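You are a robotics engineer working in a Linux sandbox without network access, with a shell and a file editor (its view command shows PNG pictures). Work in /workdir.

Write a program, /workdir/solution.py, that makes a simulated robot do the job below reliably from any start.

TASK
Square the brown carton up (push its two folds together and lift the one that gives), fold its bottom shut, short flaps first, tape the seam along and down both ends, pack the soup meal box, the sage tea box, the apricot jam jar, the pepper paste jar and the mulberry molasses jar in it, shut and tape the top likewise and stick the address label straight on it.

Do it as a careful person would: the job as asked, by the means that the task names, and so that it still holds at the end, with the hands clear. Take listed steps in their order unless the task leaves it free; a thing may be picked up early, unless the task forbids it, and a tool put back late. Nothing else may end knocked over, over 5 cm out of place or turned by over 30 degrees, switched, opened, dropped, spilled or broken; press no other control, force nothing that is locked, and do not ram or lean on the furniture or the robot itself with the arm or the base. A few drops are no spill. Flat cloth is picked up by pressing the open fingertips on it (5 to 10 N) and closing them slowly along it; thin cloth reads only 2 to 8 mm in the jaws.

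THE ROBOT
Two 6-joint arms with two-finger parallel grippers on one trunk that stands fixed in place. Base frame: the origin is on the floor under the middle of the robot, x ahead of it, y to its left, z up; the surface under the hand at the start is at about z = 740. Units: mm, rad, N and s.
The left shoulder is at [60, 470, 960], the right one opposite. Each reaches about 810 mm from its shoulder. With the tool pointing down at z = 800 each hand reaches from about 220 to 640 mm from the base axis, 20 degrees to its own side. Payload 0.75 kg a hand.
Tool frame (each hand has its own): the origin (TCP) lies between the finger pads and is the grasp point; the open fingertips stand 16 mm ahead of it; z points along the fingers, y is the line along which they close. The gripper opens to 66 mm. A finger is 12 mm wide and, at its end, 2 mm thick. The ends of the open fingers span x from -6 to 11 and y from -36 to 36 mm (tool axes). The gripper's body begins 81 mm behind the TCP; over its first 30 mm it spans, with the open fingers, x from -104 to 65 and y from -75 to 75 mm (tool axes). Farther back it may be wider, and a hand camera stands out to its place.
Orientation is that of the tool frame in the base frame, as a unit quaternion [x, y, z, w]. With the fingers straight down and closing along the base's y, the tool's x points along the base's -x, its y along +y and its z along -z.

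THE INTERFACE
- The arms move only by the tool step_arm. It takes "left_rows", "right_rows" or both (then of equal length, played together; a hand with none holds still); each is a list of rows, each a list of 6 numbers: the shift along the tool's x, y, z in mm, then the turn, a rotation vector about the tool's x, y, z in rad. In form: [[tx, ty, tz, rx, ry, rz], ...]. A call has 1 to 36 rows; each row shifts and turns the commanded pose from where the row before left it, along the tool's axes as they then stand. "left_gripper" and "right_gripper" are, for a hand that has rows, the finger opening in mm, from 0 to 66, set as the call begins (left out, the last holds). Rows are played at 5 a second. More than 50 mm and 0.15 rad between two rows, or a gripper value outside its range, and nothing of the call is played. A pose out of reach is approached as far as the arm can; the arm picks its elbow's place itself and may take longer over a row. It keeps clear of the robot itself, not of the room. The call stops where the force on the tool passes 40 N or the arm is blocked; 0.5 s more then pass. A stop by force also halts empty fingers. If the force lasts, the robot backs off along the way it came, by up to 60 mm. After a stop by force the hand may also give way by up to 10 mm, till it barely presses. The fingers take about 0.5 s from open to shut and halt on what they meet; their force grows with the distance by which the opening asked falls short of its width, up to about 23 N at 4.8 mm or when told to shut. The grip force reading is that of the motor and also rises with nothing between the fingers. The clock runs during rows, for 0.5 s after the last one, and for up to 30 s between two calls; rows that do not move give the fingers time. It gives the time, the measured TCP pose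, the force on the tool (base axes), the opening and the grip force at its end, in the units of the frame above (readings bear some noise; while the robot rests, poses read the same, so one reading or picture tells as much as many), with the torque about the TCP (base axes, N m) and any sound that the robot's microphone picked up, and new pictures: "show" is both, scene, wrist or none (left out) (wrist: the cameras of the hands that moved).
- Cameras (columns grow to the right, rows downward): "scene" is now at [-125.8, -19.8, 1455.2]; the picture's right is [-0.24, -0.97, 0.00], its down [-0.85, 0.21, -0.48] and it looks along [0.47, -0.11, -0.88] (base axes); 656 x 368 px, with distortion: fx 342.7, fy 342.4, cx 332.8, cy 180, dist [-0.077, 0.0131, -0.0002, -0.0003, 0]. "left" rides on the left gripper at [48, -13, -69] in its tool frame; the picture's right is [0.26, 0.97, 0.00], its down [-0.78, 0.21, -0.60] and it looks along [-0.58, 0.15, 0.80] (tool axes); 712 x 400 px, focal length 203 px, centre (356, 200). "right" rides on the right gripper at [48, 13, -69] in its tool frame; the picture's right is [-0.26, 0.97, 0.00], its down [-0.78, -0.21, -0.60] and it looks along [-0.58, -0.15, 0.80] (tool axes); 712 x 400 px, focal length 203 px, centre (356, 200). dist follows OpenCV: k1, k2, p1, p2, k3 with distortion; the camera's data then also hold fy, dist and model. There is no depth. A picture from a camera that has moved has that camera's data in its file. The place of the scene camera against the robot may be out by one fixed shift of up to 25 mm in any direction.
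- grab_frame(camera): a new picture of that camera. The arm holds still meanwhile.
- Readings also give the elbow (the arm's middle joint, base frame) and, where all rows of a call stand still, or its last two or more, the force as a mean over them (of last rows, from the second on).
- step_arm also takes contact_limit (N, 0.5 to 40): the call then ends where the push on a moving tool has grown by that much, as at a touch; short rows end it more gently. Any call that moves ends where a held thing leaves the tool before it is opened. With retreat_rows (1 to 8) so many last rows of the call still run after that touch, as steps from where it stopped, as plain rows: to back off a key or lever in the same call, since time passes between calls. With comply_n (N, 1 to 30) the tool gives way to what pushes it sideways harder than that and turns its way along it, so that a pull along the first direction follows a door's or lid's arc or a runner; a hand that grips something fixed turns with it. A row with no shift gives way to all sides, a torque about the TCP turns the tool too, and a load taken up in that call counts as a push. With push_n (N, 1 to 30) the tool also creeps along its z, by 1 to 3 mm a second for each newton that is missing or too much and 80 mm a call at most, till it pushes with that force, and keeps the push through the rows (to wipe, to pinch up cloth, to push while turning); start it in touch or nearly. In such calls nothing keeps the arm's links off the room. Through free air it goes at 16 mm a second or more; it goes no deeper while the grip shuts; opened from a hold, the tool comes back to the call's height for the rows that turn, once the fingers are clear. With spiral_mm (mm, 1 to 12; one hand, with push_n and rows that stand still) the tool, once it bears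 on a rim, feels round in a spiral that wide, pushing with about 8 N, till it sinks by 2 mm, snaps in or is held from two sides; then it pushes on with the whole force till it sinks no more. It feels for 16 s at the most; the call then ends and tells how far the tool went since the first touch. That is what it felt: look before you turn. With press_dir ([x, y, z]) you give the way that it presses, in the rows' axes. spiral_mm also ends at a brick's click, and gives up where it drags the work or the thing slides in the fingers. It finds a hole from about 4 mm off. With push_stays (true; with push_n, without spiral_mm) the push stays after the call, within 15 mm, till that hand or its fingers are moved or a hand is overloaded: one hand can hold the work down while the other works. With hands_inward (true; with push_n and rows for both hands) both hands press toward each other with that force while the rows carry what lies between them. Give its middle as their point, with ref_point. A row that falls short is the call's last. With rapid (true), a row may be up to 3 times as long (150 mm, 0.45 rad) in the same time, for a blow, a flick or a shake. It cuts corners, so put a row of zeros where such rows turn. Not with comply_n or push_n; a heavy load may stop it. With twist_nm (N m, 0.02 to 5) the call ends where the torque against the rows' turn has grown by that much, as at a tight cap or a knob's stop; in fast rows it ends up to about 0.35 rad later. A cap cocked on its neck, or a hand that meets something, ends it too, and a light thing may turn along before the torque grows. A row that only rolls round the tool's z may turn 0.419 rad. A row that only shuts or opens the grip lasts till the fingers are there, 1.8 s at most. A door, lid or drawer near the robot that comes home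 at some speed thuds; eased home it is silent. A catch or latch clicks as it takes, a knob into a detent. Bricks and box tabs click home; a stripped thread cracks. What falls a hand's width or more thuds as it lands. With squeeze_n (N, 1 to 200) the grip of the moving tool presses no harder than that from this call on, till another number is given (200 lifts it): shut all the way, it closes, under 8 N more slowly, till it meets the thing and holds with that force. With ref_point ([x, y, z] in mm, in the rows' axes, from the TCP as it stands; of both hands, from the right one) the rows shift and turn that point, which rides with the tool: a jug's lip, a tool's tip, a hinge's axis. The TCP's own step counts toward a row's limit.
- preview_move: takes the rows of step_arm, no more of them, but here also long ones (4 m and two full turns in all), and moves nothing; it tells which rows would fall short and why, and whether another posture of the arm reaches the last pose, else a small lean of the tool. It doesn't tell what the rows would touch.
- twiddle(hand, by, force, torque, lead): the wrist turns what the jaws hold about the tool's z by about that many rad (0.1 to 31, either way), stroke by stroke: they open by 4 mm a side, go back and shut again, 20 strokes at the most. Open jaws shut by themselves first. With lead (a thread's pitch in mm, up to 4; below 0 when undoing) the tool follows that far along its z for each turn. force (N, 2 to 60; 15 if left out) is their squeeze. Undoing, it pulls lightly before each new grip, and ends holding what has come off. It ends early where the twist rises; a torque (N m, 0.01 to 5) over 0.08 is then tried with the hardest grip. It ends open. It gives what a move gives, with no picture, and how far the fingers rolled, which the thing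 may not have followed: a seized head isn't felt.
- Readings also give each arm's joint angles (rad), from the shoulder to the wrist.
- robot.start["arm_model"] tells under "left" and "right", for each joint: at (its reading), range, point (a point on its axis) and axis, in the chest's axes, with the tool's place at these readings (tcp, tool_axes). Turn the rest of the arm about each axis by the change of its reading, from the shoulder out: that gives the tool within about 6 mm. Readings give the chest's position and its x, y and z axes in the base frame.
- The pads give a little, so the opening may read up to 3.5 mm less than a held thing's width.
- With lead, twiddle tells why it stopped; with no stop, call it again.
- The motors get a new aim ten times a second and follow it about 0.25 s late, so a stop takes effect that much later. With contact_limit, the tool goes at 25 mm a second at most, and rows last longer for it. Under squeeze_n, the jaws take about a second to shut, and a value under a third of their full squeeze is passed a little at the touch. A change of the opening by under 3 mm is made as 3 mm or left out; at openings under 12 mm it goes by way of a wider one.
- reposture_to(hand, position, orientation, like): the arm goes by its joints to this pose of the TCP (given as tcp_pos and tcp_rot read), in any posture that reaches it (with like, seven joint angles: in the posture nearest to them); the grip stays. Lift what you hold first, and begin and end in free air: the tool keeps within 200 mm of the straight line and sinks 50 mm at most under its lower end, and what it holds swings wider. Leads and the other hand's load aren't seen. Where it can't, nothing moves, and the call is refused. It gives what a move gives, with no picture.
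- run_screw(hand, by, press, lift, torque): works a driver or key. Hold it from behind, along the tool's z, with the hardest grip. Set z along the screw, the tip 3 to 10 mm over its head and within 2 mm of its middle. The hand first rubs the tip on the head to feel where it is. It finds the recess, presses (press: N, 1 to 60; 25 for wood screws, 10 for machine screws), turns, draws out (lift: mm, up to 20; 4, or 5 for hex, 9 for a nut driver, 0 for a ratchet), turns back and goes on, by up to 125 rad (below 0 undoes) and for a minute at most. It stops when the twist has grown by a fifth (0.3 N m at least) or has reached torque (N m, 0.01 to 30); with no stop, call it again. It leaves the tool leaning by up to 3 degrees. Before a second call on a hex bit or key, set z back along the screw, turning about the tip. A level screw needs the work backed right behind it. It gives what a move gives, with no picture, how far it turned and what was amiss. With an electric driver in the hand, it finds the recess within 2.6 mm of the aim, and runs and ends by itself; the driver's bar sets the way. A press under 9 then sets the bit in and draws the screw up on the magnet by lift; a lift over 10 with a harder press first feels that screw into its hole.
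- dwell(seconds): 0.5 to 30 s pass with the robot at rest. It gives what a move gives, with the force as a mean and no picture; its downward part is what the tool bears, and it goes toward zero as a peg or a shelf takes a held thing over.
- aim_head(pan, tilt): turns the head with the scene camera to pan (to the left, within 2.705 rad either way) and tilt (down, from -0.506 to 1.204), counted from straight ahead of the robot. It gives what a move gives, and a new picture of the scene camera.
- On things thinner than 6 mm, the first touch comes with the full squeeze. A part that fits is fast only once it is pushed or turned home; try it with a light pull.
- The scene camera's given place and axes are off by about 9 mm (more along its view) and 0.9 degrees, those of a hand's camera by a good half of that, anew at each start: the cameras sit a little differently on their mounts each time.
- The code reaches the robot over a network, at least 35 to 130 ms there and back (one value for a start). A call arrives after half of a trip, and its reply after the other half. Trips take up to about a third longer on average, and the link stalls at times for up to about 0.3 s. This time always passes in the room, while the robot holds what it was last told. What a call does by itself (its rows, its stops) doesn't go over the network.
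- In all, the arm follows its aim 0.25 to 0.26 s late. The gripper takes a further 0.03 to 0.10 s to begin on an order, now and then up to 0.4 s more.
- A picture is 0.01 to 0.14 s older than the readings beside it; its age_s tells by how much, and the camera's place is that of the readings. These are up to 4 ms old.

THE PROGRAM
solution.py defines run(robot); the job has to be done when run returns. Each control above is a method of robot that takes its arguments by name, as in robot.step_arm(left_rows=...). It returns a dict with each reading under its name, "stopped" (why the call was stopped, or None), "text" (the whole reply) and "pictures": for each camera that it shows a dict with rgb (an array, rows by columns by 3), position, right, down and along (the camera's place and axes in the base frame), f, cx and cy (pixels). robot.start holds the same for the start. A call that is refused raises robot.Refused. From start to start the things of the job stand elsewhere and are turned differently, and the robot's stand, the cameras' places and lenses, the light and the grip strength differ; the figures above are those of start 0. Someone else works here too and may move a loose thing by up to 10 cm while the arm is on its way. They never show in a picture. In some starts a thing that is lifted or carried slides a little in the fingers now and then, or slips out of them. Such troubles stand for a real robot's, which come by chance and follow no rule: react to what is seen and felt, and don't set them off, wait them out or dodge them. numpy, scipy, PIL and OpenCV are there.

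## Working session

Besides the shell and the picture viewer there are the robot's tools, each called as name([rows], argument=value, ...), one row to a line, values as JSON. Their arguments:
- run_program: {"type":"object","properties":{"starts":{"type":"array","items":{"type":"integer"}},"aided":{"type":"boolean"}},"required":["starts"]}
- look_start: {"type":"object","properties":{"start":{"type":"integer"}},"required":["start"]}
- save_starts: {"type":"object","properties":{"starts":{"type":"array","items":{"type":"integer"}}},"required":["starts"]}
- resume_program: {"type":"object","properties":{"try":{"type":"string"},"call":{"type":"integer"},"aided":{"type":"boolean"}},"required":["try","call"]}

Start 0 reads:
time_s: 0.0
left_tcp_pos: [336.5, 108.3, 1035.4]
left_tcp_rot: [0.002, 1.0, 0.01, -0.008]
left_ft_force: [0.4, -1.4, 0.0]
left_ft_torque: [-0.03, -0.06, -0.01]
left_gripper_width: 65.9
left_finger_force: 0.0
left_joint angles: [0.918, 0.356, 0.0, 1.164, 0.002, 1.646, 0.913]
left_elbow: [158.0, 342.0, 1220.0]
right_tcp_pos: [318.1, -153.4, 1033.7]
right_tcp_rot: [-0.003, 1.0, -0.009, -0.006]
right_ft_force: [0.1, 0.5, -0.1]
right_ft_torque: [-0.03, 0.03, -0.01]
right_gripper_width: 65.9
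right_finger_force: 0.2
right_joint angles: [0.887, 0.183, 0.0, 1.424, 0.0, 1.557, 0.881]
right_elbow: [131.0, -382.1, 1244.0]
chest position: [-0.1, -0.1, 960.0]
chest axes: [[1.0, 0.0, 0.0], [0.0, 1.0, 0.0], [0.0, 0.0, 1.0]]
head pan, tilt: [-0.239, 1.066]
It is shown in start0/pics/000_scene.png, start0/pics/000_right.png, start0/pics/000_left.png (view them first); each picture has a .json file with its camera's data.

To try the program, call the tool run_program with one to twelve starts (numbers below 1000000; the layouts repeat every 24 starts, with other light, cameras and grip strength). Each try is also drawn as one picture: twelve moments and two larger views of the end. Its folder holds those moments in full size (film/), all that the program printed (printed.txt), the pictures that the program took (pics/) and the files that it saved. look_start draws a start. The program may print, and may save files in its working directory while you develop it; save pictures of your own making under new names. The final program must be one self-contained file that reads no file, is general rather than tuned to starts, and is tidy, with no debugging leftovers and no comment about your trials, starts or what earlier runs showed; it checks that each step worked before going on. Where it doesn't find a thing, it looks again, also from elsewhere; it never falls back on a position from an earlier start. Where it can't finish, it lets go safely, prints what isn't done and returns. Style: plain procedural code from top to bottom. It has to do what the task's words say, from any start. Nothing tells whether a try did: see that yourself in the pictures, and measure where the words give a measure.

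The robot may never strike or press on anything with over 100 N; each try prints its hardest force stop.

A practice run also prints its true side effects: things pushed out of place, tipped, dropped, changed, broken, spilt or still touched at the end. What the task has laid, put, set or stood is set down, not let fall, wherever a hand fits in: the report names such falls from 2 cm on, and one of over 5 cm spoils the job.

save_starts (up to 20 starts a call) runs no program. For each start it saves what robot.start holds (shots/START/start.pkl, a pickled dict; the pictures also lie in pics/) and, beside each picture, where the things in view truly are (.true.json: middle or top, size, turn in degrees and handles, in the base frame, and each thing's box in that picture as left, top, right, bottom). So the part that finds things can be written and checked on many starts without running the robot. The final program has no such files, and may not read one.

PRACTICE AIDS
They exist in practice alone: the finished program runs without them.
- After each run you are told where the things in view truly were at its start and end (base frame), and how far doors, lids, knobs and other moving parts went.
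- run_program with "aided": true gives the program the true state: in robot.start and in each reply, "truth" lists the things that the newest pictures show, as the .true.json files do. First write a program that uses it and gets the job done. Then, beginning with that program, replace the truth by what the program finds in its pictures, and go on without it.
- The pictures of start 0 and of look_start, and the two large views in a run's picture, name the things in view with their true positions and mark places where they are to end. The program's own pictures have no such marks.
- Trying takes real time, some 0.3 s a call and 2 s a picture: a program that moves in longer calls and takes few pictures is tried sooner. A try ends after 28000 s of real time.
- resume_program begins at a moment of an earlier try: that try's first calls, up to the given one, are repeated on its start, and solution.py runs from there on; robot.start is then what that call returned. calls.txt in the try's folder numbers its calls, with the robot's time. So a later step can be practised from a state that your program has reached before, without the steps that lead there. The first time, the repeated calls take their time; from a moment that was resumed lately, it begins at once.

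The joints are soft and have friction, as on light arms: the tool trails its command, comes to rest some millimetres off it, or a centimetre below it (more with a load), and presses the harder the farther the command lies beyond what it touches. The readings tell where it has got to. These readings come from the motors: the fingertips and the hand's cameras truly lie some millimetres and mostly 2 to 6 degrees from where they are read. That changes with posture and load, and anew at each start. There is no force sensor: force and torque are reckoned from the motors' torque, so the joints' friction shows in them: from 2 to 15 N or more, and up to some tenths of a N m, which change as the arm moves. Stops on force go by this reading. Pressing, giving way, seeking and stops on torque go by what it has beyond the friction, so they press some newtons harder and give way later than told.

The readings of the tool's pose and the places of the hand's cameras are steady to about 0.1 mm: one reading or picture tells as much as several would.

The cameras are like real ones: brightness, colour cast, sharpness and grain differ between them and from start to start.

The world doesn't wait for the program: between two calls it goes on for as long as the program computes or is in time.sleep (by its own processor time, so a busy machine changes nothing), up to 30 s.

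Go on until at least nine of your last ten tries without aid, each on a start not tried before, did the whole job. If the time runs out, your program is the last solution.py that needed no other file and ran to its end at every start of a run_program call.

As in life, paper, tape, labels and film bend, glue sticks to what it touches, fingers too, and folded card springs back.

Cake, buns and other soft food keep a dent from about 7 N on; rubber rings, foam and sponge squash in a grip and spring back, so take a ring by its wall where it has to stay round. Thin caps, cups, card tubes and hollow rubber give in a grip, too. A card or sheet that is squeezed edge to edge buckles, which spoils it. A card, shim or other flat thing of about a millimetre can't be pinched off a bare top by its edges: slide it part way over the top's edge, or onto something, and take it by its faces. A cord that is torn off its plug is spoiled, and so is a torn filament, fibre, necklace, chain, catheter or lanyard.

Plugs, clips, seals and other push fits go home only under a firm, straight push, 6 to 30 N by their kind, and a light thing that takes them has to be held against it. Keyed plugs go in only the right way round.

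```bash
cd /workdir; ls -laR . | head -50; cat start0/pics/*.json; nproc; free -g; python3 --version
```

```text
.:
total 16
drwxr-xr-x  4 agent agent 4096 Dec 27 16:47 .
drwxr-xr-x 22 root  root  4096 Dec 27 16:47 ..
drwxr-xr-x  2 agent agent 4096 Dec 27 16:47 pics
drwxr-xr-x  3 agent agent 4096 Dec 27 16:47 start0

./pics:
total 8
drwxr-xr-x 2 agent agent 4096 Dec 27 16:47 .
drwxr-xr-x 4 agent agent 4096 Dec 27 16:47 ..

./start0:
total 12
drwxr-xr-x 3 agent agent 4096 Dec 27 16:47 .
drwxr-xr-x 4 agent agent 4096 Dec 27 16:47 ..
drwxr-xr-x 2 agent agent 4096 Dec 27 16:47 pics

./start0/pics:
total 1256
drwxr-xr-x 2 agent agent   4096 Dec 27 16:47 .
drwxr-xr-x 3 agent agent   4096 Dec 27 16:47 ..
-rw-r--r-- 1 agent agent    194 Jan  1  1970 000_left.json
-rw-r--r-- 1 agent agent 419734 Jan  1  1970 000_left.png
-rw-r--r-- 1 agent agent    197 Jan  1  1970 000_right.json
-rw-r--r-- 1 agent agent 457494 Jan  1  1970 000_right.png
-rw-r--r-- 1 agent agent    277 Jan  1  1970 000_scene.json
-rw-r--r-- 1 agent agent 381960 Jan  1  1970 000_scene.png
{"position": [290.3, 94.2, 1105.3], "right": [-0.2516, 0.9676, 0.0221], "down": [0.7843, 0.1905, 0.5903], "along": [0.567, 0.1658, -0.8069], "f": 202.8, "cx": 356.0, "cy": 200.0, "age_s": 0.111}{"position": [271.1, -140.0, 1103.3], "right": [0.2527, 0.9674, -0.0188], "down": [0.7827, -0.193, 0.5917], "along": [0.5688, -0.1643, -0.806], "f": 202.8, "cx": 356.0, "cy": 200.0, "age_s": 0.105}{"position": [-125.8, -19.8, 1455.2], "right": [-0.2372, -0.9715, 0.0], "down": [-0.8504, 0.2076, -0.4834], "along": [0.4696, -0.1146, -0.8754], "f": 342.7, "cx": 332.8, "cy": 180.0, "fy": 342.4, "dist": [-0.077, 0.0131, -0.0002, -0.0003, 0], "model": "radial", "age_s": 0.092}2
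               total        used        free      shared  buff/cache   available
Mem:               3           0           3           0           0           3
Swap:              0           0           0
Python 3.13.15
```

View /workdir/start0/pics/000_scene.png

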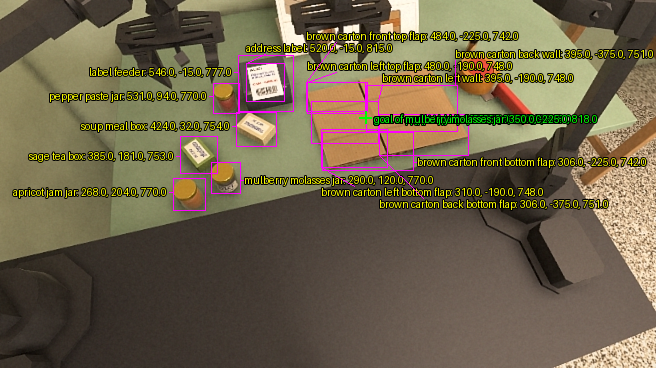

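View /workdir/start0/pics/000_right.png

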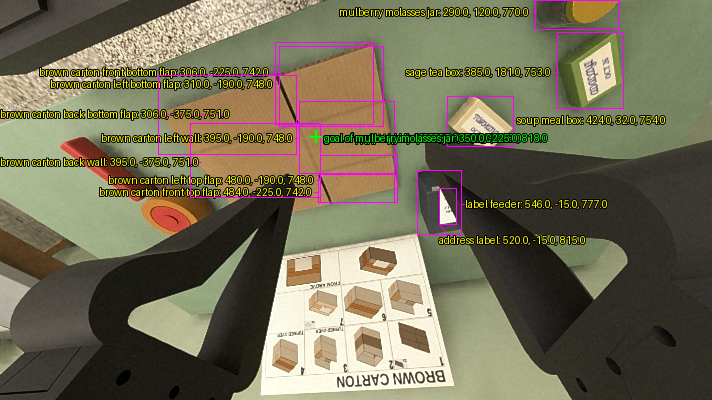

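View /workdir/start0/pics/000_left.png

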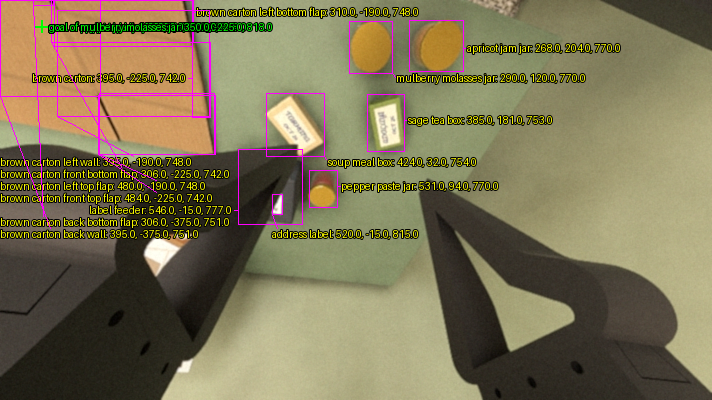

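save_starts(starts=[0,1,2,3,4,5,6,7,8,9,10,11])

```text
shots/0: start.pkl, pics/000_scene.true.json, pics/000_right.true.json, pics/000_left.true.json
shots/1: start.pkl, pics/000_scene.true.json, pics/000_right.true.json, pics/000_left.true.json
shots/2: start.pkl, pics/000_scene.true.json, pics/000_right.true.json, pics/000_left.true.json
shots/3: start.pkl, pics/000_scene.true.json, pics/000_right.true.json, pics/000_left.true.json
shots/4: start.pkl, pics/000_scene.true.json, pics/000_right.true.json, pics/000_left.true.json
shots/5: start.pkl, pics/000_scene.true.json, pics/000_right.true.json, pics/000_left.true.json
shots/6: start.pkl, pics/000_scene.true.json, pics/000_right.true.json, pics/000_left.true.json
shots/7: start.pkl, pics/000_scene.true.json, pics/000_right.true.json, pics/000_left.true.json
shots/8: start.pkl, pics/000_scene.true.json, pics/000_right.true.json, pics/000_left.true.json
shots/9: start.pkl, pics/000_scene.true.json, pics/000_right.true.json, pics/000_left.true.json
shots/10: start.pkl, pics/000_scene.true.json, pics/000_right.true.json, pics/000_left.true.json
shots/11: start.pkl, pics/000_scene.true.json, pics/000_right.true.json, pics/000_left.true.json
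```

look_start(start=1)

```text
time_s: 0.0
left_tcp_pos: [319.6, 151.6, 1010.9]
left_tcp_rot: [0.001, 1.0, 0.008, -0.008]
left_ft_force: [0.6, 0.2, -0.6]
left_ft_torque: [-0.04, 0.01, 0.0]
left_gripper_width: 66.1
left_finger_force: 0.1
left_joint angles: [0.887, 0.195, 0.0, 1.482, 0.002, 1.485, 0.883]
left_elbow: [133.9, 379.2, 1243.3]
right_tcp_pos: [393.0, -135.9, 956.2]
right_tcp_rot: [-0.003, 1.0, -0.007, -0.008]
right_ft_force: [-0.8, -0.5, -0.4]
right_ft_torque: [0.0, 0.01, 0.02]
right_gripper_width: 66.1
right_finger_force: 0.0
right_joint angles: [0.785, 0.435, 0.0, 1.307, 0.002, 1.421, 0.78]
right_elbow: [187.2, -342.0, 1207.0]
chest position: [-0.2, -0.0, 960.0]
chest axes: [[1.0, 0.0, 0.0], [0.0, 1.0, 0.0], [0.0, 0.0, 1.0]]
head pan, tilt: [-0.052, 0.815]
pictures: runs/002_start1/pics/000_scene.png, runs/002_start1/pics/000_right.png, runs/002_start1/pics/000_left.png
```

```bash
cd /workdir; python3 -c "
import json,pickle
for c in ['scene','right','left']:
    d=json.load(open(f'shots/0/pics/000_{c}.true.json'))
    print(c, type(d))
    for t in (d if isinstance(d,list) else d.items()): print('  ',t)
s=pickle.load(open('shots/0/start.pkl','rb'))
for k,v in s.items():
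    if k!='pictures': print(k, repr(v)[:3000])
for k,v in s['pictures'].items(): print(k,{a:(b.shape if hasattr(b,'shape') and b.ndim>1 else b) for a,b in v.items()})
"; pip list 2>/dev/null
```

```text
scene <class 'dict'>
   ('time_s', 0.0)
   ('things', [{'name': 'brown carton', 'centre': [395.0, -225.0, 742.0], 'size': [220.0, 101.0, 4.0], 'yaw': -90.0, 'tilt': 0, 'foot_top_z': [740.0, 743.0]}, {'name': 'soup meal box', 'centre': [424.0, 32.0, 754.0], 'size': [52.0, 85.0, 28.0], 'yaw': -46.0, 'tilt': 0, 'foot_top_z': [740.0, 768.0], 'box': [236, 112, 276, 146]}, {'name': 'brown carton inside', 'top': [350.0, -225.0, 818.0], 'size': [208.0, 138.0], 'yaw': -90.0}, {'name': 'sage tea box', 'centre': [385.0, 181.0, 753.0], 'size': [50.0, 80.0, 26.0], 'yaw': 118.0, 'tilt': 0, 'foot_top_z': [740.0, 766.0], 'box': [180, 136, 217, 173]}, {'name': 'apricot jam jar', 'centre': [268.0, 204.0, 770.0], 'size': [52.0, 52.0, 61.0], 'yaw': 156.0, 'tilt': 0, 'foot_top_z': [740.0, 801.0], 'box': [173, 178, 205, 210]}, {'name': 'pepper paste jar', 'centre': [531.0, 94.0, 770.0], 'size': [52.0, 52.0, 61.0], 'yaw': 77.0, 'tilt': 0, 'foot_top_z': [740.0, 801.0], 'box': [213, 83, 239, 113]}, {'name': 'mulberry molasses jar', 'centre': [290.0, 120.0, 770.0], 'size': [52.0, 52.0, 61.0], 'yaw': -90.0, 'tilt': 0, 'foot_top_z': [740.0, 801.0], 'box': [211, 162, 240, 193]}, {'name': 'address label', 'centre': [520.0, -15.0, 815.0], 'size': [76.0, 114.0, 0.0], 'yaw': -90.0, 'tilt': 0, 'foot_top_z': [814.0, 816.0], 'box': [246, 63, 284, 101]}, {'name': 'brown carton left bottom flap', 'centre': [310.0, -190.0, 748.0], 'handles': [[280.0, -214.0, 749.0]], 'moves': 'turns', 'axis': [0.0, -1.0, 0.03], 'pivot': [348.0, -190.0, 748.0], 'now': 0.0, 'shut_open': [90.0, 0.0], 'box': [321, 129, 387, 167]},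 {'name': 'brown carton left wall', 'centre': [395.0, -190.0, 748.0], 'moves': 'turns', 'axis': [-1.0, 0.0, 0.0], 'pivot': [395.0, -265.0, 749.0], 'now': 2.0, 'shut_open': [90.0, 0.0], 'box': [311, 101, 378, 143]}, {'name': 'brown carton front bottom flap', 'centre': [306.0, -225.0, 742.0], 'handles': [[276.0, -189.0, 742.0]], 'moves': 'turns', 'axis': [0.0, 1.0, 0.0], 'pivot': [344.0, -225.0, 742.0], 'now': 0.0, 'shut_open': [90.0, 0.0], 'box': [322, 132, 413, 170]}, {'name': 'brown carton left top flap', 'centre': [480.0, -190.0, 748.0], 'handles': [[510.0, -190.0, 748.0]], 'moves': 'turns', 'axis': [0.0, 1.0, -0.03], 'pivot': [442.0, -190.0, 748.0], 'now': 0.0, 'shut_open': [90.0, 0.0], 'box': [307, 82, 365, 113]}, {'name': 'brown carton front top flap', 'centre': [484.0, -225.0, 742.0], 'handles': [[514.0, -225.0, 742.0]], 'moves': 'turns', 'axis': [0.0, -1.0, 0.0], 'pivot': [446.0, -225.0, 742.0], 'now': 0.0, 'shut_open': [90.0, 0.0], 'box': [306, 82, 367, 111]}, {'name': 'label feeder', 'centre': [546.0, -15.0, 777.0], 'size': [120.0, 118.0, 75.0], 'yaw': -90.0, 'tilt': 0, 'foot_top_z': [740.0, 815.0], 'box': [238, 55, 293, 111]}, {'name': 'brown carton back bottom flap', 'centre': [306.0, -375.0, 751.0], 'handles': [[276.0, -411.0, 751.0]], 'moves': 'turns', 'axis': [0.0, -1.0, 0.0], 'pivot': [344.0, -375.0, 751.0], 'now': 0.0, 'shut_open': [90.0, 0.0], 'box': [379, 114, 468, 155]}, {'name': 'brown carton back wall', 'centre': [395.0, -375.0, 751.0], 'moves': 'turns', 'axis': [-1.0, 0.0, 0.0], 'pivot': [395.0, -485.0, 749.0], 'now': 178.0, 'shut_open': [90.0, 0.0], 'box': [366, 85, 457, 131]}])
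right <class 'dict'>
   ('time_s', 0.0)
   ('things', [{'name': 'brown carton', 'centre': [395.0, -225.0, 742.0], 'size': [220.0, 101.0, 4.0], 'yaw': -90.0, 'tilt': 0, 'foot_top_z': [740.0, 743.0]}, {'name': 'soup meal box', 'centre': [424.0, 32.0, 754.0], 'size': [52.0, 85.0, 28.0], 'yaw': -46.0, 'tilt': 0, 'foot_top_z': [740.0, 768.0], 'box': [447, 96, 513, 146]}, {'name': 'brown carton inside', 'top': [350.0, -225.0, 818.0], 'size': [208.0, 138.0], 'yaw': -90.0}, {'name': 'sage tea box', 'centre': [385.0, 181.0, 753.0], 'size': [50.0, 80.0, 26.0], 'yaw': 118.0, 'tilt': 0, 'foot_top_z': [740.0, 766.0], 'box': [557, 32, 623, 108]}, {'name': 'apricot jam jar', 'centre': [268.0, 204.0, 770.0], 'size': [52.0, 52.0, 61.0], 'yaw': 156.0, 'tilt': 0, 'foot_top_z': [740.0, 801.0]}, {'name': 'pepper paste jar', 'centre': [531.0, 94.0, 770.0], 'size': [52.0, 52.0, 61.0], 'yaw': 77.0, 'tilt': 0, 'foot_top_z': [740.0, 801.0]}, {'name': 'mulberry molasses jar', 'centre': [290.0, 120.0, 770.0], 'size': [52.0, 52.0, 61.0], 'yaw': -90.0, 'tilt': 0, 'foot_top_z': [740.0, 801.0], 'box': [535, 0, 619, 29]}, {'name': 'address label', 'centre': [520.0, -15.0, 815.0], 'size': [76.0, 114.0, 0.0], 'yaw': -90.0, 'tilt': 0, 'foot_top_z': [814.0, 816.0], 'box': [439, 188, 456, 224]}, {'name': 'brown carton left bottom flap', 'centre': [310.0, -190.0, 748.0], 'handles': [[280.0, -214.0, 749.0]], 'moves': 'turns', 'axis': [0.0, -1.0, 0.03], 'pivot': [348.0, -190.0, 748.0], 'now': 0.0, 'shut_open': [90.0, 0.0], 'box': [279, 46, 383, 126]}, {'name': 'brown carton left wall', 'centre': [395.0, -190.0, 748.0], 'moves': 'turns', 'axis': [-1.0, 0.0, 0.0], 'pivot': [395.0, -265.0, 749.0], 'now': 2.0, 'shut_open': [90.0, 0.0], 'box': [299, 101, 394, 173]}, {'name': 'brown carton front bottom flap', 'centre':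 [306.0, -225.0, 742.0], 'handles': [[276.0, -189.0, 742.0]], 'moves': 'turns', 'axis': [0.0, 1.0, 0.0], 'pivot': [344.0, -225.0, 742.0], 'now': 0.0, 'shut_open': [90.0, 0.0], 'box': [275, 42, 373, 124]}, {'name': 'brown carton left top flap', 'centre': [480.0, -190.0, 748.0], 'handles': [[510.0, -190.0, 748.0]], 'moves': 'turns', 'axis': [0.0, 1.0, -0.03], 'pivot': [442.0, -190.0, 748.0], 'now': 0.0, 'shut_open': [90.0, 0.0], 'box': [320, 155, 397, 202]}, {'name': 'brown carton front top flap', 'centre': [484.0, -225.0, 742.0], 'handles': [[514.0, -225.0, 742.0]], 'moves': 'turns', 'axis': [0.0, -1.0, 0.0], 'pivot': [446.0, -225.0, 742.0], 'now': 0.0, 'shut_open': [90.0, 0.0], 'box': [318, 174, 394, 202]}, {'name': 'label feeder', 'centre': [546.0, -15.0, 777.0], 'size': [120.0, 118.0, 75.0], 'yaw': -90.0, 'tilt': 0, 'foot_top_z': [740.0, 815.0], 'box': [417, 170, 461, 234]}, {'name': 'brown carton back bottom flap', 'centre': [306.0, -375.0, 751.0], 'handles': [[276.0, -411.0, 751.0]], 'moves': 'turns', 'axis': [0.0, -1.0, 0.0], 'pivot': [344.0, -375.0, 751.0], 'now': 0.0, 'shut_open': [90.0, 0.0], 'box': [158, 75, 296, 154]}, {'name': 'brown carton back wall', 'centre': [395.0, -375.0, 751.0], 'moves': 'turns', 'axis': [-1.0, 0.0, 0.0], 'pivot': [395.0, -485.0, 749.0], 'now': 178.0, 'shut_open': [90.0, 0.0], 'box': [190, 123, 320, 197]}])
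left <class 'dict'>
   ('time_s', 0.0)
   ('things', [{'name': 'brown carton', 'centre': [395.0, -225.0, 742.0], 'size': [220.0, 101.0, 4.0], 'yaw': -90.0, 'tilt': 0, 'foot_top_z': [740.0, 743.0], 'box': [192, 42, 210, 117]}, {'name': 'soup meal box', 'centre': [424.0, 32.0, 754.0], 'size': [52.0, 85.0, 28.0], 'yaw': -46.0, 'tilt': 0, 'foot_top_z': [740.0, 768.0], 'box': [266, 93, 324, 156]}, {'name': 'brown carton inside', 'top': [350.0, -225.0, 818.0], 'size': [208.0, 138.0], 'yaw': -90.0}, {'name': 'sage tea box', 'centre': [385.0, 181.0, 753.0], 'size': [50.0, 80.0, 26.0], 'yaw': 118.0, 'tilt': 0, 'foot_top_z': [740.0, 766.0], 'box': [367, 94, 404, 151]}, {'name': 'apricot jam jar', 'centre': [268.0, 204.0, 770.0], 'size': [52.0, 52.0, 61.0], 'yaw': 156.0, 'tilt': 0, 'foot_top_z': [740.0, 801.0], 'box': [409, 20, 463, 71]}, {'name': 'pepper paste jar', 'centre': [531.0, 94.0, 770.0], 'size': [52.0, 52.0, 61.0], 'yaw': 77.0, 'tilt': 0, 'foot_top_z': [740.0, 801.0], 'box': [309, 170, 337, 207]}, {'name': 'mulberry molasses jar', 'centre': [290.0, 120.0, 770.0], 'size': [52.0, 52.0, 61.0], 'yaw': -90.0, 'tilt': 0, 'foot_top_z': [740.0, 801.0], 'box': [349, 21, 392, 73]}, {'name': 'address label', 'centre': [520.0, -15.0, 815.0], 'size': [76.0, 114.0, 0.0], 'yaw': -90.0, 'tilt': 0, 'foot_top_z': [814.0, 816.0], 'box': [272, 194, 282, 214]}, {'name': 'brown carton left bottom flap', 'centre': [310.0, -190.0, 748.0], 'handles': [[280.0, -214.0, 749.0]], 'moves': 'turns', 'axis': [0.0, -1.0, 0.03], 'pivot': [348.0, -190.0, 748.0], 'now': 0.0, 'shut_open': [90.0, 0.0], 'box': [54, 0, 192, 46]}, {'name': 'brown carton left wall', 'centre': [395.0, -190.0, 748.0], 'moves': 'turns', 'axis': [-1.0, 0.0, 0.0], 'pivot': [395.0, -265.0, 749.0], 'now': 2.0, 'shut_open': [90.0, 0.0],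 'box': [57, 10, 209, 116]}, {'name': 'brown carton front bottom flap', 'centre': [306.0, -225.0, 742.0], 'handles': [[276.0, -189.0, 742.0]], 'moves': 'turns', 'axis': [0.0, 1.0, 0.0], 'pivot': [344.0, -225.0, 742.0], 'now': 0.0, 'shut_open': [90.0, 0.0], 'box': [51, 0, 193, 42]}, {'name': 'brown carton left top flap', 'centre': [480.0, -190.0, 748.0], 'handles': [[510.0, -190.0, 748.0]], 'moves': 'turns', 'axis': [0.0, 1.0, -0.03], 'pivot': [442.0, -190.0, 748.0], 'now': 0.0, 'shut_open': [90.0, 0.0], 'box': [99, 93, 214, 154]}, {'name': 'brown carton front top flap', 'centre': [484.0, -225.0, 742.0], 'handles': [[514.0, -225.0, 742.0]], 'moves': 'turns', 'axis': [0.0, -1.0, 0.0], 'pivot': [446.0, -225.0, 742.0], 'now': 0.0, 'shut_open': [90.0, 0.0], 'box': [98, 95, 215, 154]}, {'name': 'label feeder', 'centre': [546.0, -15.0, 777.0], 'size': [120.0, 118.0, 75.0], 'yaw': -90.0, 'tilt': 0, 'foot_top_z': [740.0, 815.0], 'box': [238, 149, 302, 224]}, {'name': 'brown carton back bottom flap', 'centre': [306.0, -375.0, 751.0], 'handles': [[276.0, -411.0, 751.0]], 'moves': 'turns', 'axis': [0.0, -1.0, 0.0], 'pivot': [344.0, -375.0, 751.0], 'now': 0.0, 'shut_open': [90.0, 0.0], 'box': [33, 0, 53, 5]}, {'name': 'brown carton back wall', 'centre': [395.0, -375.0, 751.0], 'moves': 'turns', 'axis': [-1.0, 0.0, 0.0], 'pivot': [395.0, -485.0, 749.0], 'now': 178.0, 'shut_open': [90.0, 0.0], 'box': [0, 0, 100, 96]}])
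stopped None
text 'time_s: 0.0\nleft_tcp_pos: [336.5, 108.3, 1035.4]\nleft_tcp_rot: [0.002, 1.0, 0.01, -0.008]\nleft_ft_force: [0.4, -1.4, 0.0]\nleft_ft_torque: [-0.03, -0.06, -0.01]\nleft_gripper_width: 65.9\nleft_finger_force: 0.0\nleft_joint angles: [0.918, 0.356, 0.0, 1.164, 0.002, 1.646, 0.913]\nleft_elbow: [158.0, 342.0, 1220.0]\nright_tcp_pos: [318.1, -153.4, 1033.7]\nright_tcp_rot: [-0.003, 1.0, -0.009, -0.006]\nright_ft_force: [0.1, 0.5, -0.1]\nright_ft_torque: [-0.03, 0.03, -0.01]\nright_gripper_width: 65.9\nright_finger_force: 0.2\nright_joint angles: [0.887, 0.183, 0.0, 1.424, 0.0, 1.557, 0.881]\nright_elbow: [131.0, -382.1, 1244.0]\nchest position: [-0.1, -0.1, 960.0]\nchest axes: [[1.0, 0.0, 0.0], [0.0, 1.0, 0.0], [0.0, 0.0, 1.0]]\nhead pan, tilt: [-0.239, 1.066]'
time_s 0.0
left_tcp_pos [336.5, 108.3, 1035.4]
left_tcp_rot [0.002, 1.0, 0.01, -0.008]
left_ft_force [0.4, -1.4, 0.0]
left_ft_torque [-0.03, -0.06, -0.01]
left_gripper_width 65.9
left_finger_force 0.0
left_joint angles [0.918, 0.356, 0.0, 1.164, 0.002, 1.646, 0.913]
left_elbow [158.0, 342.0, 1220.0]
right_tcp_pos [318.1, -153.4, 1033.7]
right_tcp_rot [-0.003, 1.0, -0.009, -0.006]
right_ft_force [0.1, 0.5, -0.1]
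right_ft_torque [-0.03, 0.03, -0.01]
right_gripper_width 65.9
right_finger_force 0.2
right_joint angles [0.887, 0.183, 0.0, 1.424, 0.0, 1.557, 0.881]
right_elbow [131.0, -382.1, 1244.0]
chest position [-0.1, -0.1, 960.0]
chest axes [[1.0, 0.0, 0.0], [0.0, 1.0, 0.0], [0.0, 0.0, 1.0]]
head pan, tilt [-0.239, 1.066]
arm_model {'left': {'at': [0.91769, 0.35675, 0.0, 1.16483, 0.00105, 1.64532, 0.91351], 'range': [[-3.05433, 3.05433], [-1.81514, 1.22173], [0.0, 0.0], [0.03491, 3.10669], [-3.05433, 3.05433], [-1.8326, 2.19911], [-3.05433, 3.05433]], 'point': [[60.0, 470.0, -48.1], [60.0, 470.0, 0.0], [60.0, 470.0, 0.0], [157.6, 342.5, 260.3], [278.9, 183.8, 270.2], [339.6, 104.5, 275.1], [337.9, 106.5, 170.4]], 'axis': [[0.0, 0.0, -1.0], [0.7942, 0.6076, 0.0], [0.0, 0.0, 0.0], [0.7942, 0.6076, 0.0], [-0.6069, 0.7933, -0.0493], [0.7943, 0.6076, -0.0011], [0.0161, -0.0193, 0.9997]], 'slides': [False, False, False, False, False, False, False], 'tcp': [336.5, 108.4, 75.4], 'tool_axes': [[-0.9999, 0.0033, 0.0154], [0.0036, 0.9998, 0.0193], [-0.0153, 0.0193, -0.9997]]}, 'right': {'at': [0.88663, 0.18239, 0.0, 1.42436, 0.0, 1.55648, 0.88139], 'range': [[-3.05433, 3.05433], [-1.81514, 1.22173], [0.0, 0.0], [0.03491, 3.10669], [-3.05433, 3.05433], [-1.8326, 2.19911], [-3.05433, 3.05433]], 'point': [[60.0, -470.0, -48.0], [60.0, -470.0, 0.0], [60.0, -470.0, 0.0], [131.4, -382.4, 284.2], [257.7, -227.5, 277.0], [320.9, -150.1, 273.4], [319.5, -151.8, 168.7]], 'axis': [[0.0, 0.0, 1.0], [-0.775, 0.632, 0.0], [0.0, 0.0, 0.0], [-0.775, 0.632, 0.0], [0.6316, 0.7745, -0.036], [-0.775, 0.632, -0.0001], [-0.0136, -0.0168, -0.9998]], 'slides': [False, False, False, False, False, False, False], 'tcp': [318.2, -153.4, 73.7], 'tool_axes': [[-0.9999, -0.0044, 0.0129], [-0.0046, 0.9999, -0.0167], [-0.0128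, -0.0168, -0.9998]]}}
scene {'position': array([-125.8,  -19.8, 1455.2]), 'right': array([-0.2372, -0.9715,  0.    ]), 'down': array([-0.8504,  0.2076, -0.4834]), 'along': array([ 0.4696, -0.1146, -0.8754]), 'f': 342.7, 'cx': 332.8, 'cy': 180.0, 'fy': 342.4, 'dist': array([-0.077 ,  0.0131, -0.0002, -0.0003,  0.    ]), 'model': 'radial', 'age_s': 0.092, 'rgb': (368, 656, 3)}
right {'position': array([ 271.1, -140. , 1103.3]), 'right': array([ 0.2527,  0.9674, -0.0188]), 'down': array([ 0.7827, -0.193 ,  0.5917]), 'along': array([ 0.5688, -0.1643, -0.806 ]), 'f': 202.8, 'cx': 356.0, 'cy': 200.0, 'age_s': 0.105, 'rgb': (400, 712, 3)}
left {'position': array([ 290.3,   94.2, 1105.3]), 'right': array([-0.2516,  0.9676,  0.0221]), 'down': array([0.7843, 0.1905, 0.5903]), 'along': array([ 0.567 ,  0.1658, -0.8069]), 'f': 202.8, 'cx': 356.0, 'cy': 200.0, 'age_s': 0.111, 'rgb': (400, 712, 3)}
```

View /workdir/runs/002_start1/pics/000_scene.png

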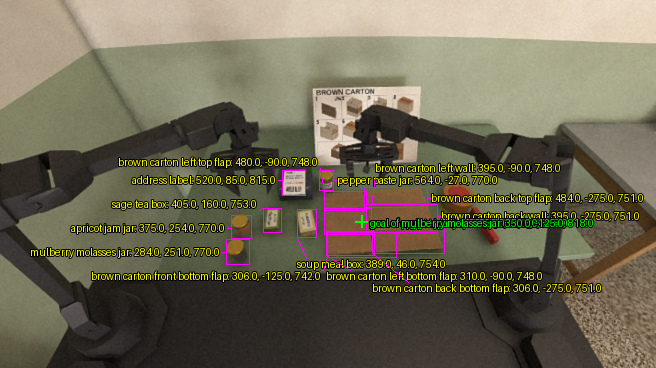

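```bash
cd /workdir; mkdir -p tmp; python3 -c "
import pickle,numpy as np,cv2,json
ims=[]
for i in range(12):
    s=pickle.load(open(f'shots/{i}/start.pkl','rb'))
    ims.append(s['pictures']['scene']['rgb'])
    print(i,s['head pan, tilt'],s['pictures']['scene']['position'],s['chest position'],s['left_tcp_pos'],s['right_tcp_pos'], s['pictures']['scene']['rgb'].shape, s['pictures']['scene']['f'],s['pictures']['left']['f'])
    seen={}
    for c in ['scene','left','right']:
        for t in json.load(open(f'shots/{i}/pics/000_{c}.true.json'))['things']:
            seen[t['name']]=t
    for n,t in seen.items():
        if 'moves' not in t: print('    ',n,t.get('centre',t.get('top')),t['size'],t['yaw'])
g=np.vstack([np.hstack(ims[i:i+3]) for i in range(0,12,3)])
cv2.imwrite('tmp/scenes.png',g[:,:,::-1])
"
```

```text
0 [-0.239, 1.066] [-125.8  -19.8 1455.2] [-0.1, -0.1, 960.0] [336.5, 108.3, 1035.4] [318.1, -153.4, 1033.7] (368, 656, 3) 342.7 202.8
     brown carton [395.0, -225.0, 742.0] [220.0, 101.0, 4.0] -90.0
     soup meal box [424.0, 32.0, 754.0] [52.0, 85.0, 28.0] -46.0
     brown carton inside [350.0, -225.0, 818.0] [208.0, 138.0] -90.0
     sage tea box [385.0, 181.0, 753.0] [50.0, 80.0, 26.0] 118.0
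     apricot jam jar [268.0, 204.0, 770.0] [52.0, 52.0, 61.0] 156.0
     pepper paste jar [531.0, 94.0, 770.0] [52.0, 52.0, 61.0] 77.0
     mulberry molasses jar [290.0, 120.0, 770.0] [52.0, 52.0, 61.0] -90.0
     address label [520.0, -15.0, 815.0] [76.0, 114.0, 0.0] -90.0
     label feeder [546.0, -15.0, 777.0] [120.0, 118.0, 75.0] -90.0
1 [-0.052, 0.815] [-101.4   -5.5 1479.1] [-0.2, -0.0, 960.0] [319.6, 151.6, 1010.9] [393.0, -135.9, 956.2] (368, 656, 3) 260.5 202.8
     brown carton [395.0, -125.0, 742.0] [220.0, 101.0, 4.0] -90.0
     soup meal box [389.0, 46.0, 754.0] [52.0, 85.0, 28.0] 100.0
     brown carton inside [350.0, -125.0, 818.0] [208.0, 138.0] -90.0
     sage tea box [405.0, 160.0, 753.0] [50.0, 80.0, 26.0] -90.0
     apricot jam jar [375.0, 254.0, 770.0] [52.0, 52.0, 61.0] 74.0
     pepper paste jar [564.0, -27.0, 770.0] [52.0, 52.0, 61.0] -94.0
     mulberry molasses jar [284.0, 251.0, 770.0] [52.0, 52.0, 61.0] -175.0
     address label [520.0, 85.0, 815.0] [76.0, 114.0, 0.0] -90.0
2 [-0.113, 0.831] [-103.1  -11.9 1477.5] [0.1, -0.1, 959.9] [373.4, 187.2, 1006.9] [324.8, -136.7, 986.5] (368, 656, 3) 345.9 202.8
     brown carton [462.0, -178.0, 742.0] [220.0, 101.0, 4.0] -61.0
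     soup meal box [467.0, 75.0, 754.0] [52.0, 85.0, 28.0] 82.0
     brown carton inside [423.0, -200.0, 818.0] [208.0, 138.0] -61.0
     sage tea box [364.0, 56.0, 753.0] [50.0, 80.0, 26.0] 161.0
     apricot jam jar [447.0, 167.0, 770.0] [52.0, 52.0, 61.0] -81.0
     pepper paste jar [564.0, 270.0, 770.0] [52.0, 52.0, 61.0] 8.0
     mulberry molasses jar [408.0, 289.0, 770.0] [52.0, 52.0, 61.0] -156.0
     address label [646.0, 110.0, 815.0] [76.0, 114.0, 0.0] -62.0
     label feeder [669.0, 122.0, 777.0] [120.0, 118.0, 75.0] -62.0
3 [-0.18, 0.895] [-109.2  -17.7 1470.8] [-0.1, 0.1, 960.1] [337.6, 104.1, 1027.1] [269.4, -105.4, 1073.3] (368, 656, 3) 321.3 202.8
     soup meal box [485.0, 230.0, 754.0] [52.0, 85.0, 28.0] 58.0
     brown carton inside [436.0, -172.0, 818.0] [208.0, 138.0] -121.0
     sage tea box [405.0, 124.0, 753.0] [50.0, 80.0, 26.0] -106.0
     apricot jam jar [323.0, -24.0, 770.0] [52.0, 52.0, 61.0] -71.0
     pepper paste jar [474.0, 19.0, 770.0] [52.0, 52.0, 61.0] 57.0
     mulberry molasses jar [321.0, 260.0, 770.0] [52.0, 52.0, 61.0] -96.0
     address label [595.0, 72.0, 815.0] [76.0, 114.0, 0.0] -61.0
     label feeder [617.0, 85.0, 777.0] [120.0, 118.0, 75.0] -61.0
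4 [-0.192, 0.77] [ -99.8  -20.8 1484.1] [-0.1, -0.1, 960.0] [373.2, 187.2, 1014.2] [333.9, -112.5, 978.8] (368, 656, 3) 299.9 202.8
     brown carton [344.0, -171.0, 742.0] [220.0, 101.0, 4.0] -62.0
     soup meal box [406.0, 44.0, 754.0] [52.0, 85.0, 28.0] -85.0
     brown carton inside [305.0, -193.0, 818.0] [208.0, 138.0] -62.0
     sage tea box [533.0, 246.0, 753.0] [50.0, 80.0, 26.0] -175.0
     apricot jam jar [290.0, 29.0, 770.0] [52.0, 52.0, 61.0] -85.0
     pepper paste jar [372.0, 189.0, 770.0] [52.0, 52.0, 61.0] -111.0
     mulberry molasses jar [348.0, 314.0, 770.0] [52.0, 52.0, 61.0] -172.0
     address label [520.0, 62.0, 815.0] [76.0, 114.0, 0.0] -112.0
     label feeder [544.0, 53.0, 777.0] [120.0, 118.0, 75.0] -112.0
5 [-0.18, 1.077] [-125.7  -14.8 1454.4] [-0.0, -0.0, 960.0] [339.3, 96.7, 1040.7] [319.2, -150.9, 1013.7] (368, 656, 3) 289.7 202.8
     brown carton [517.0, -196.0, 742.0] [220.0, 101.0, 4.0] -84.0
     soup meal box [491.0, 46.0, 754.0] [52.0, 85.0, 28.0] 113.0
     brown carton inside [472.0, -200.0, 818.0] [208.0, 138.0] -84.0
     sage tea box [484.0, 156.0, 753.0] [50.0, 80.0, 26.0] 14.0
     apricot jam jar [357.0, -8.0, 770.0] [52.0, 52.0, 61.0] -111.0
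     pepper paste jar [350.0, 102.0, 770.0] [52.0, 52.0, 61.0] -80.0
     mulberry molasses jar [326.0, 181.0, 770.0] [52.0, 52.0, 61.0] 20.0
     address label [595.0, 32.0, 815.0] [76.0, 114.0, 0.0] -95.0
     label feeder [621.0, 30.0, 777.0] [120.0, 118.0, 75.0] -95.0
6 [-0.147, 0.808] [-101.8  -15.5 1479.8] [-0.0, -0.0, 960.0] [324.4, 140.3, 1024.2] [313.2, -164.6, 1034.2] (368, 656, 3) 330.8 202.8
     brown carton [434.0, -204.0, 742.0] [220.0, 101.0, 4.0] -111.0
     soup meal box [491.0, 7.0, 754.0] [52.0, 85.0, 28.0] -147.0
     brown carton inside [392.0, -188.0, 818.0] [208.0, 138.0] -111.0
     sage tea box [461.0, 212.0, 753.0] [50.0, 80.0, 26.0] 90.0
     apricot jam jar [376.0, 9.0, 770.0] [52.0, 52.0, 61.0] -19.0
     pepper paste jar [391.0, 120.0, 770.0] [52.0, 52.0, 61.0] 26.0
     mulberry molasses jar [316.0, 215.0, 770.0] [52.0, 52.0, 61.0] 142.0
     address label [614.0, 46.0, 815.0] [76.0, 114.0, 0.0] -69.0
7 [0.199, 0.885] [-108.7   19.7 1472. ] [0.1, 0.0, 960.3] [284.8, 48.9, 1060.1] [358.2, -214.9, 1043.7] (368, 656, 3) 263.8 202.8
     brown carton [405.0, -257.0, 742.0] [220.0, 101.0, 4.0] -93.0
     soup meal box [417.0, 26.0, 754.0] [52.0, 85.0, 28.0] -80.0
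     brown carton inside [361.0, -255.0, 818.0] [208.0, 138.0] -93.0
     sage tea box [335.0, 161.0, 753.0] [50.0, 80.0, 26.0] -154.0
     apricot jam jar [384.0, -52.0, 770.0] [52.0, 52.0, 61.0] 5.0
     pepper paste jar [283.0, 47.0, 770.0] [52.0, 52.0, 61.0] -65.0
     mulberry molasses jar [481.0, 150.0, 770.0] [52.0, 52.0, 61.0] 138.0
     address label [530.0, -17.0, 815.0] [76.0, 114.0, 0.0] -97.0
8 [0.157, 0.785] [-100.3   16.9 1482.3] [-0.1, -0.1, 959.9] [316.3, 159.5, 1073.1] [329.3, -126.1, 1024.1] (368, 656, 3) 319.3 202.8
     brown carton [360.0, -129.0, 742.0] [220.0, 101.0, 4.0] -84.0
     soup meal box [443.0, 84.0, 754.0] [52.0, 85.0, 28.0] -20.0
     brown carton inside [316.0, -134.0, 818.0] [208.0, 138.0] -84.0
     sage tea box [349.0, 209.0, 753.0] [50.0, 80.0, 26.0] -149.0
     apricot jam jar [327.0, 105.0, 770.0] [52.0, 52.0, 61.0] 175.0
     pepper paste jar [574.0, 201.0, 770.0] [52.0, 52.0, 61.0] -75.0
     mulberry molasses jar [446.0, 263.0, 770.0] [52.0, 52.0, 61.0] 148.0
     address label [551.0, 75.0, 815.0] [76.0, 114.0, 0.0] -78.0
9 [0.431, 0.808] [-110.3   44.4 1480. ] [0.0, 0.1, 959.8] [363.6, 206.2, 1038.6] [342.6, -81.7, 1029.5] (368, 656, 3) 299.5 202.8
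     brown carton [445.0, -75.0, 742.0] [220.0, 101.0, 4.0] -90.0
     soup meal box [422.0, 96.0, 754.0] [52.0, 85.0, 28.0] 0.0
     brown carton inside [400.0, -75.0, 818.0] [208.0, 138.0] -90.0
     sage tea box [455.0, 210.0, 753.0] [50.0, 80.0, 26.0] -90.0
     apricot jam jar [349.0, 120.0, 770.0] [52.0, 52.0, 61.0] 83.0
     pepper paste jar [490.0, 285.0, 770.0] [52.0, 52.0, 61.0] 82.0
     mulberry molasses jar [343.0, 239.0, 770.0] [52.0, 52.0, 61.0] -113.0
     address label [570.0, 135.0, 815.0] [76.0, 114.0, 0.0] -90.0
     label feeder [596.0, 135.0, 777.0] [120.0, 118.0, 75.0] -90.0
10 [-0.04, 0.749] [ -96.5   -4.4 1486.2] [0.1, -0.0, 960.1] [329.0, 129.5, 1050.8] [409.0, -216.4, 980.8] (368, 656, 3) 328.0 202.8
     brown carton [380.0, -197.0, 742.0] [220.0, 101.0, 4.0] -94.0
     soup meal box [477.0, 59.0, 754.0] [52.0, 85.0, 28.0] 40.0
     brown carton inside [336.0, -194.0, 818.0] [208.0, 138.0] -94.0
     sage tea box [525.0, 180.0, 753.0] [50.0, 80.0, 26.0] 80.0
     apricot jam jar [367.0, 8.0, 770.0] [52.0, 52.0, 61.0] -179.0
     pepper paste jar [310.0, 116.0, 770.0] [52.0, 52.0, 61.0] 78.0
     mulberry molasses jar [322.0, 264.0, 770.0] [52.0, 52.0, 61.0] -172.0
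     address label [603.0, 50.0, 815.0] [76.0, 114.0, 0.0] -117.0
11 [0.052, 1.021] [-118.9    4.6 1459.2] [0.0, -0.0, 959.9] [274.4, 91.9, 1070.9] [330.4, -124.5, 1016.1] (368, 656, 3) 339.6 202.8
     brown carton [320.0, -176.0, 742.0] [220.0, 101.0, 4.0] -88.0
     soup meal box [420.0, 26.0, 754.0] [52.0, 85.0, 28.0] -98.0
     brown carton inside [276.0, -177.0, 818.0] [208.0, 138.0] -88.0
     sage tea box [310.0, 174.0, 753.0] [50.0, 80.0, 26.0] 0.0
     apricot jam jar [442.0, 292.0, 770.0] [52.0, 52.0, 61.0] 111.0
     pepper paste jar [297.0, 272.0, 770.0] [52.0, 52.0, 61.0] -96.0
     mulberry molasses jar [291.0, 52.0, 770.0] [52.0, 52.0, 61.0] -47.0
     address label [541.0, 67.0, 815.0] [76.0, 114.0, 0.0] -92.0
```

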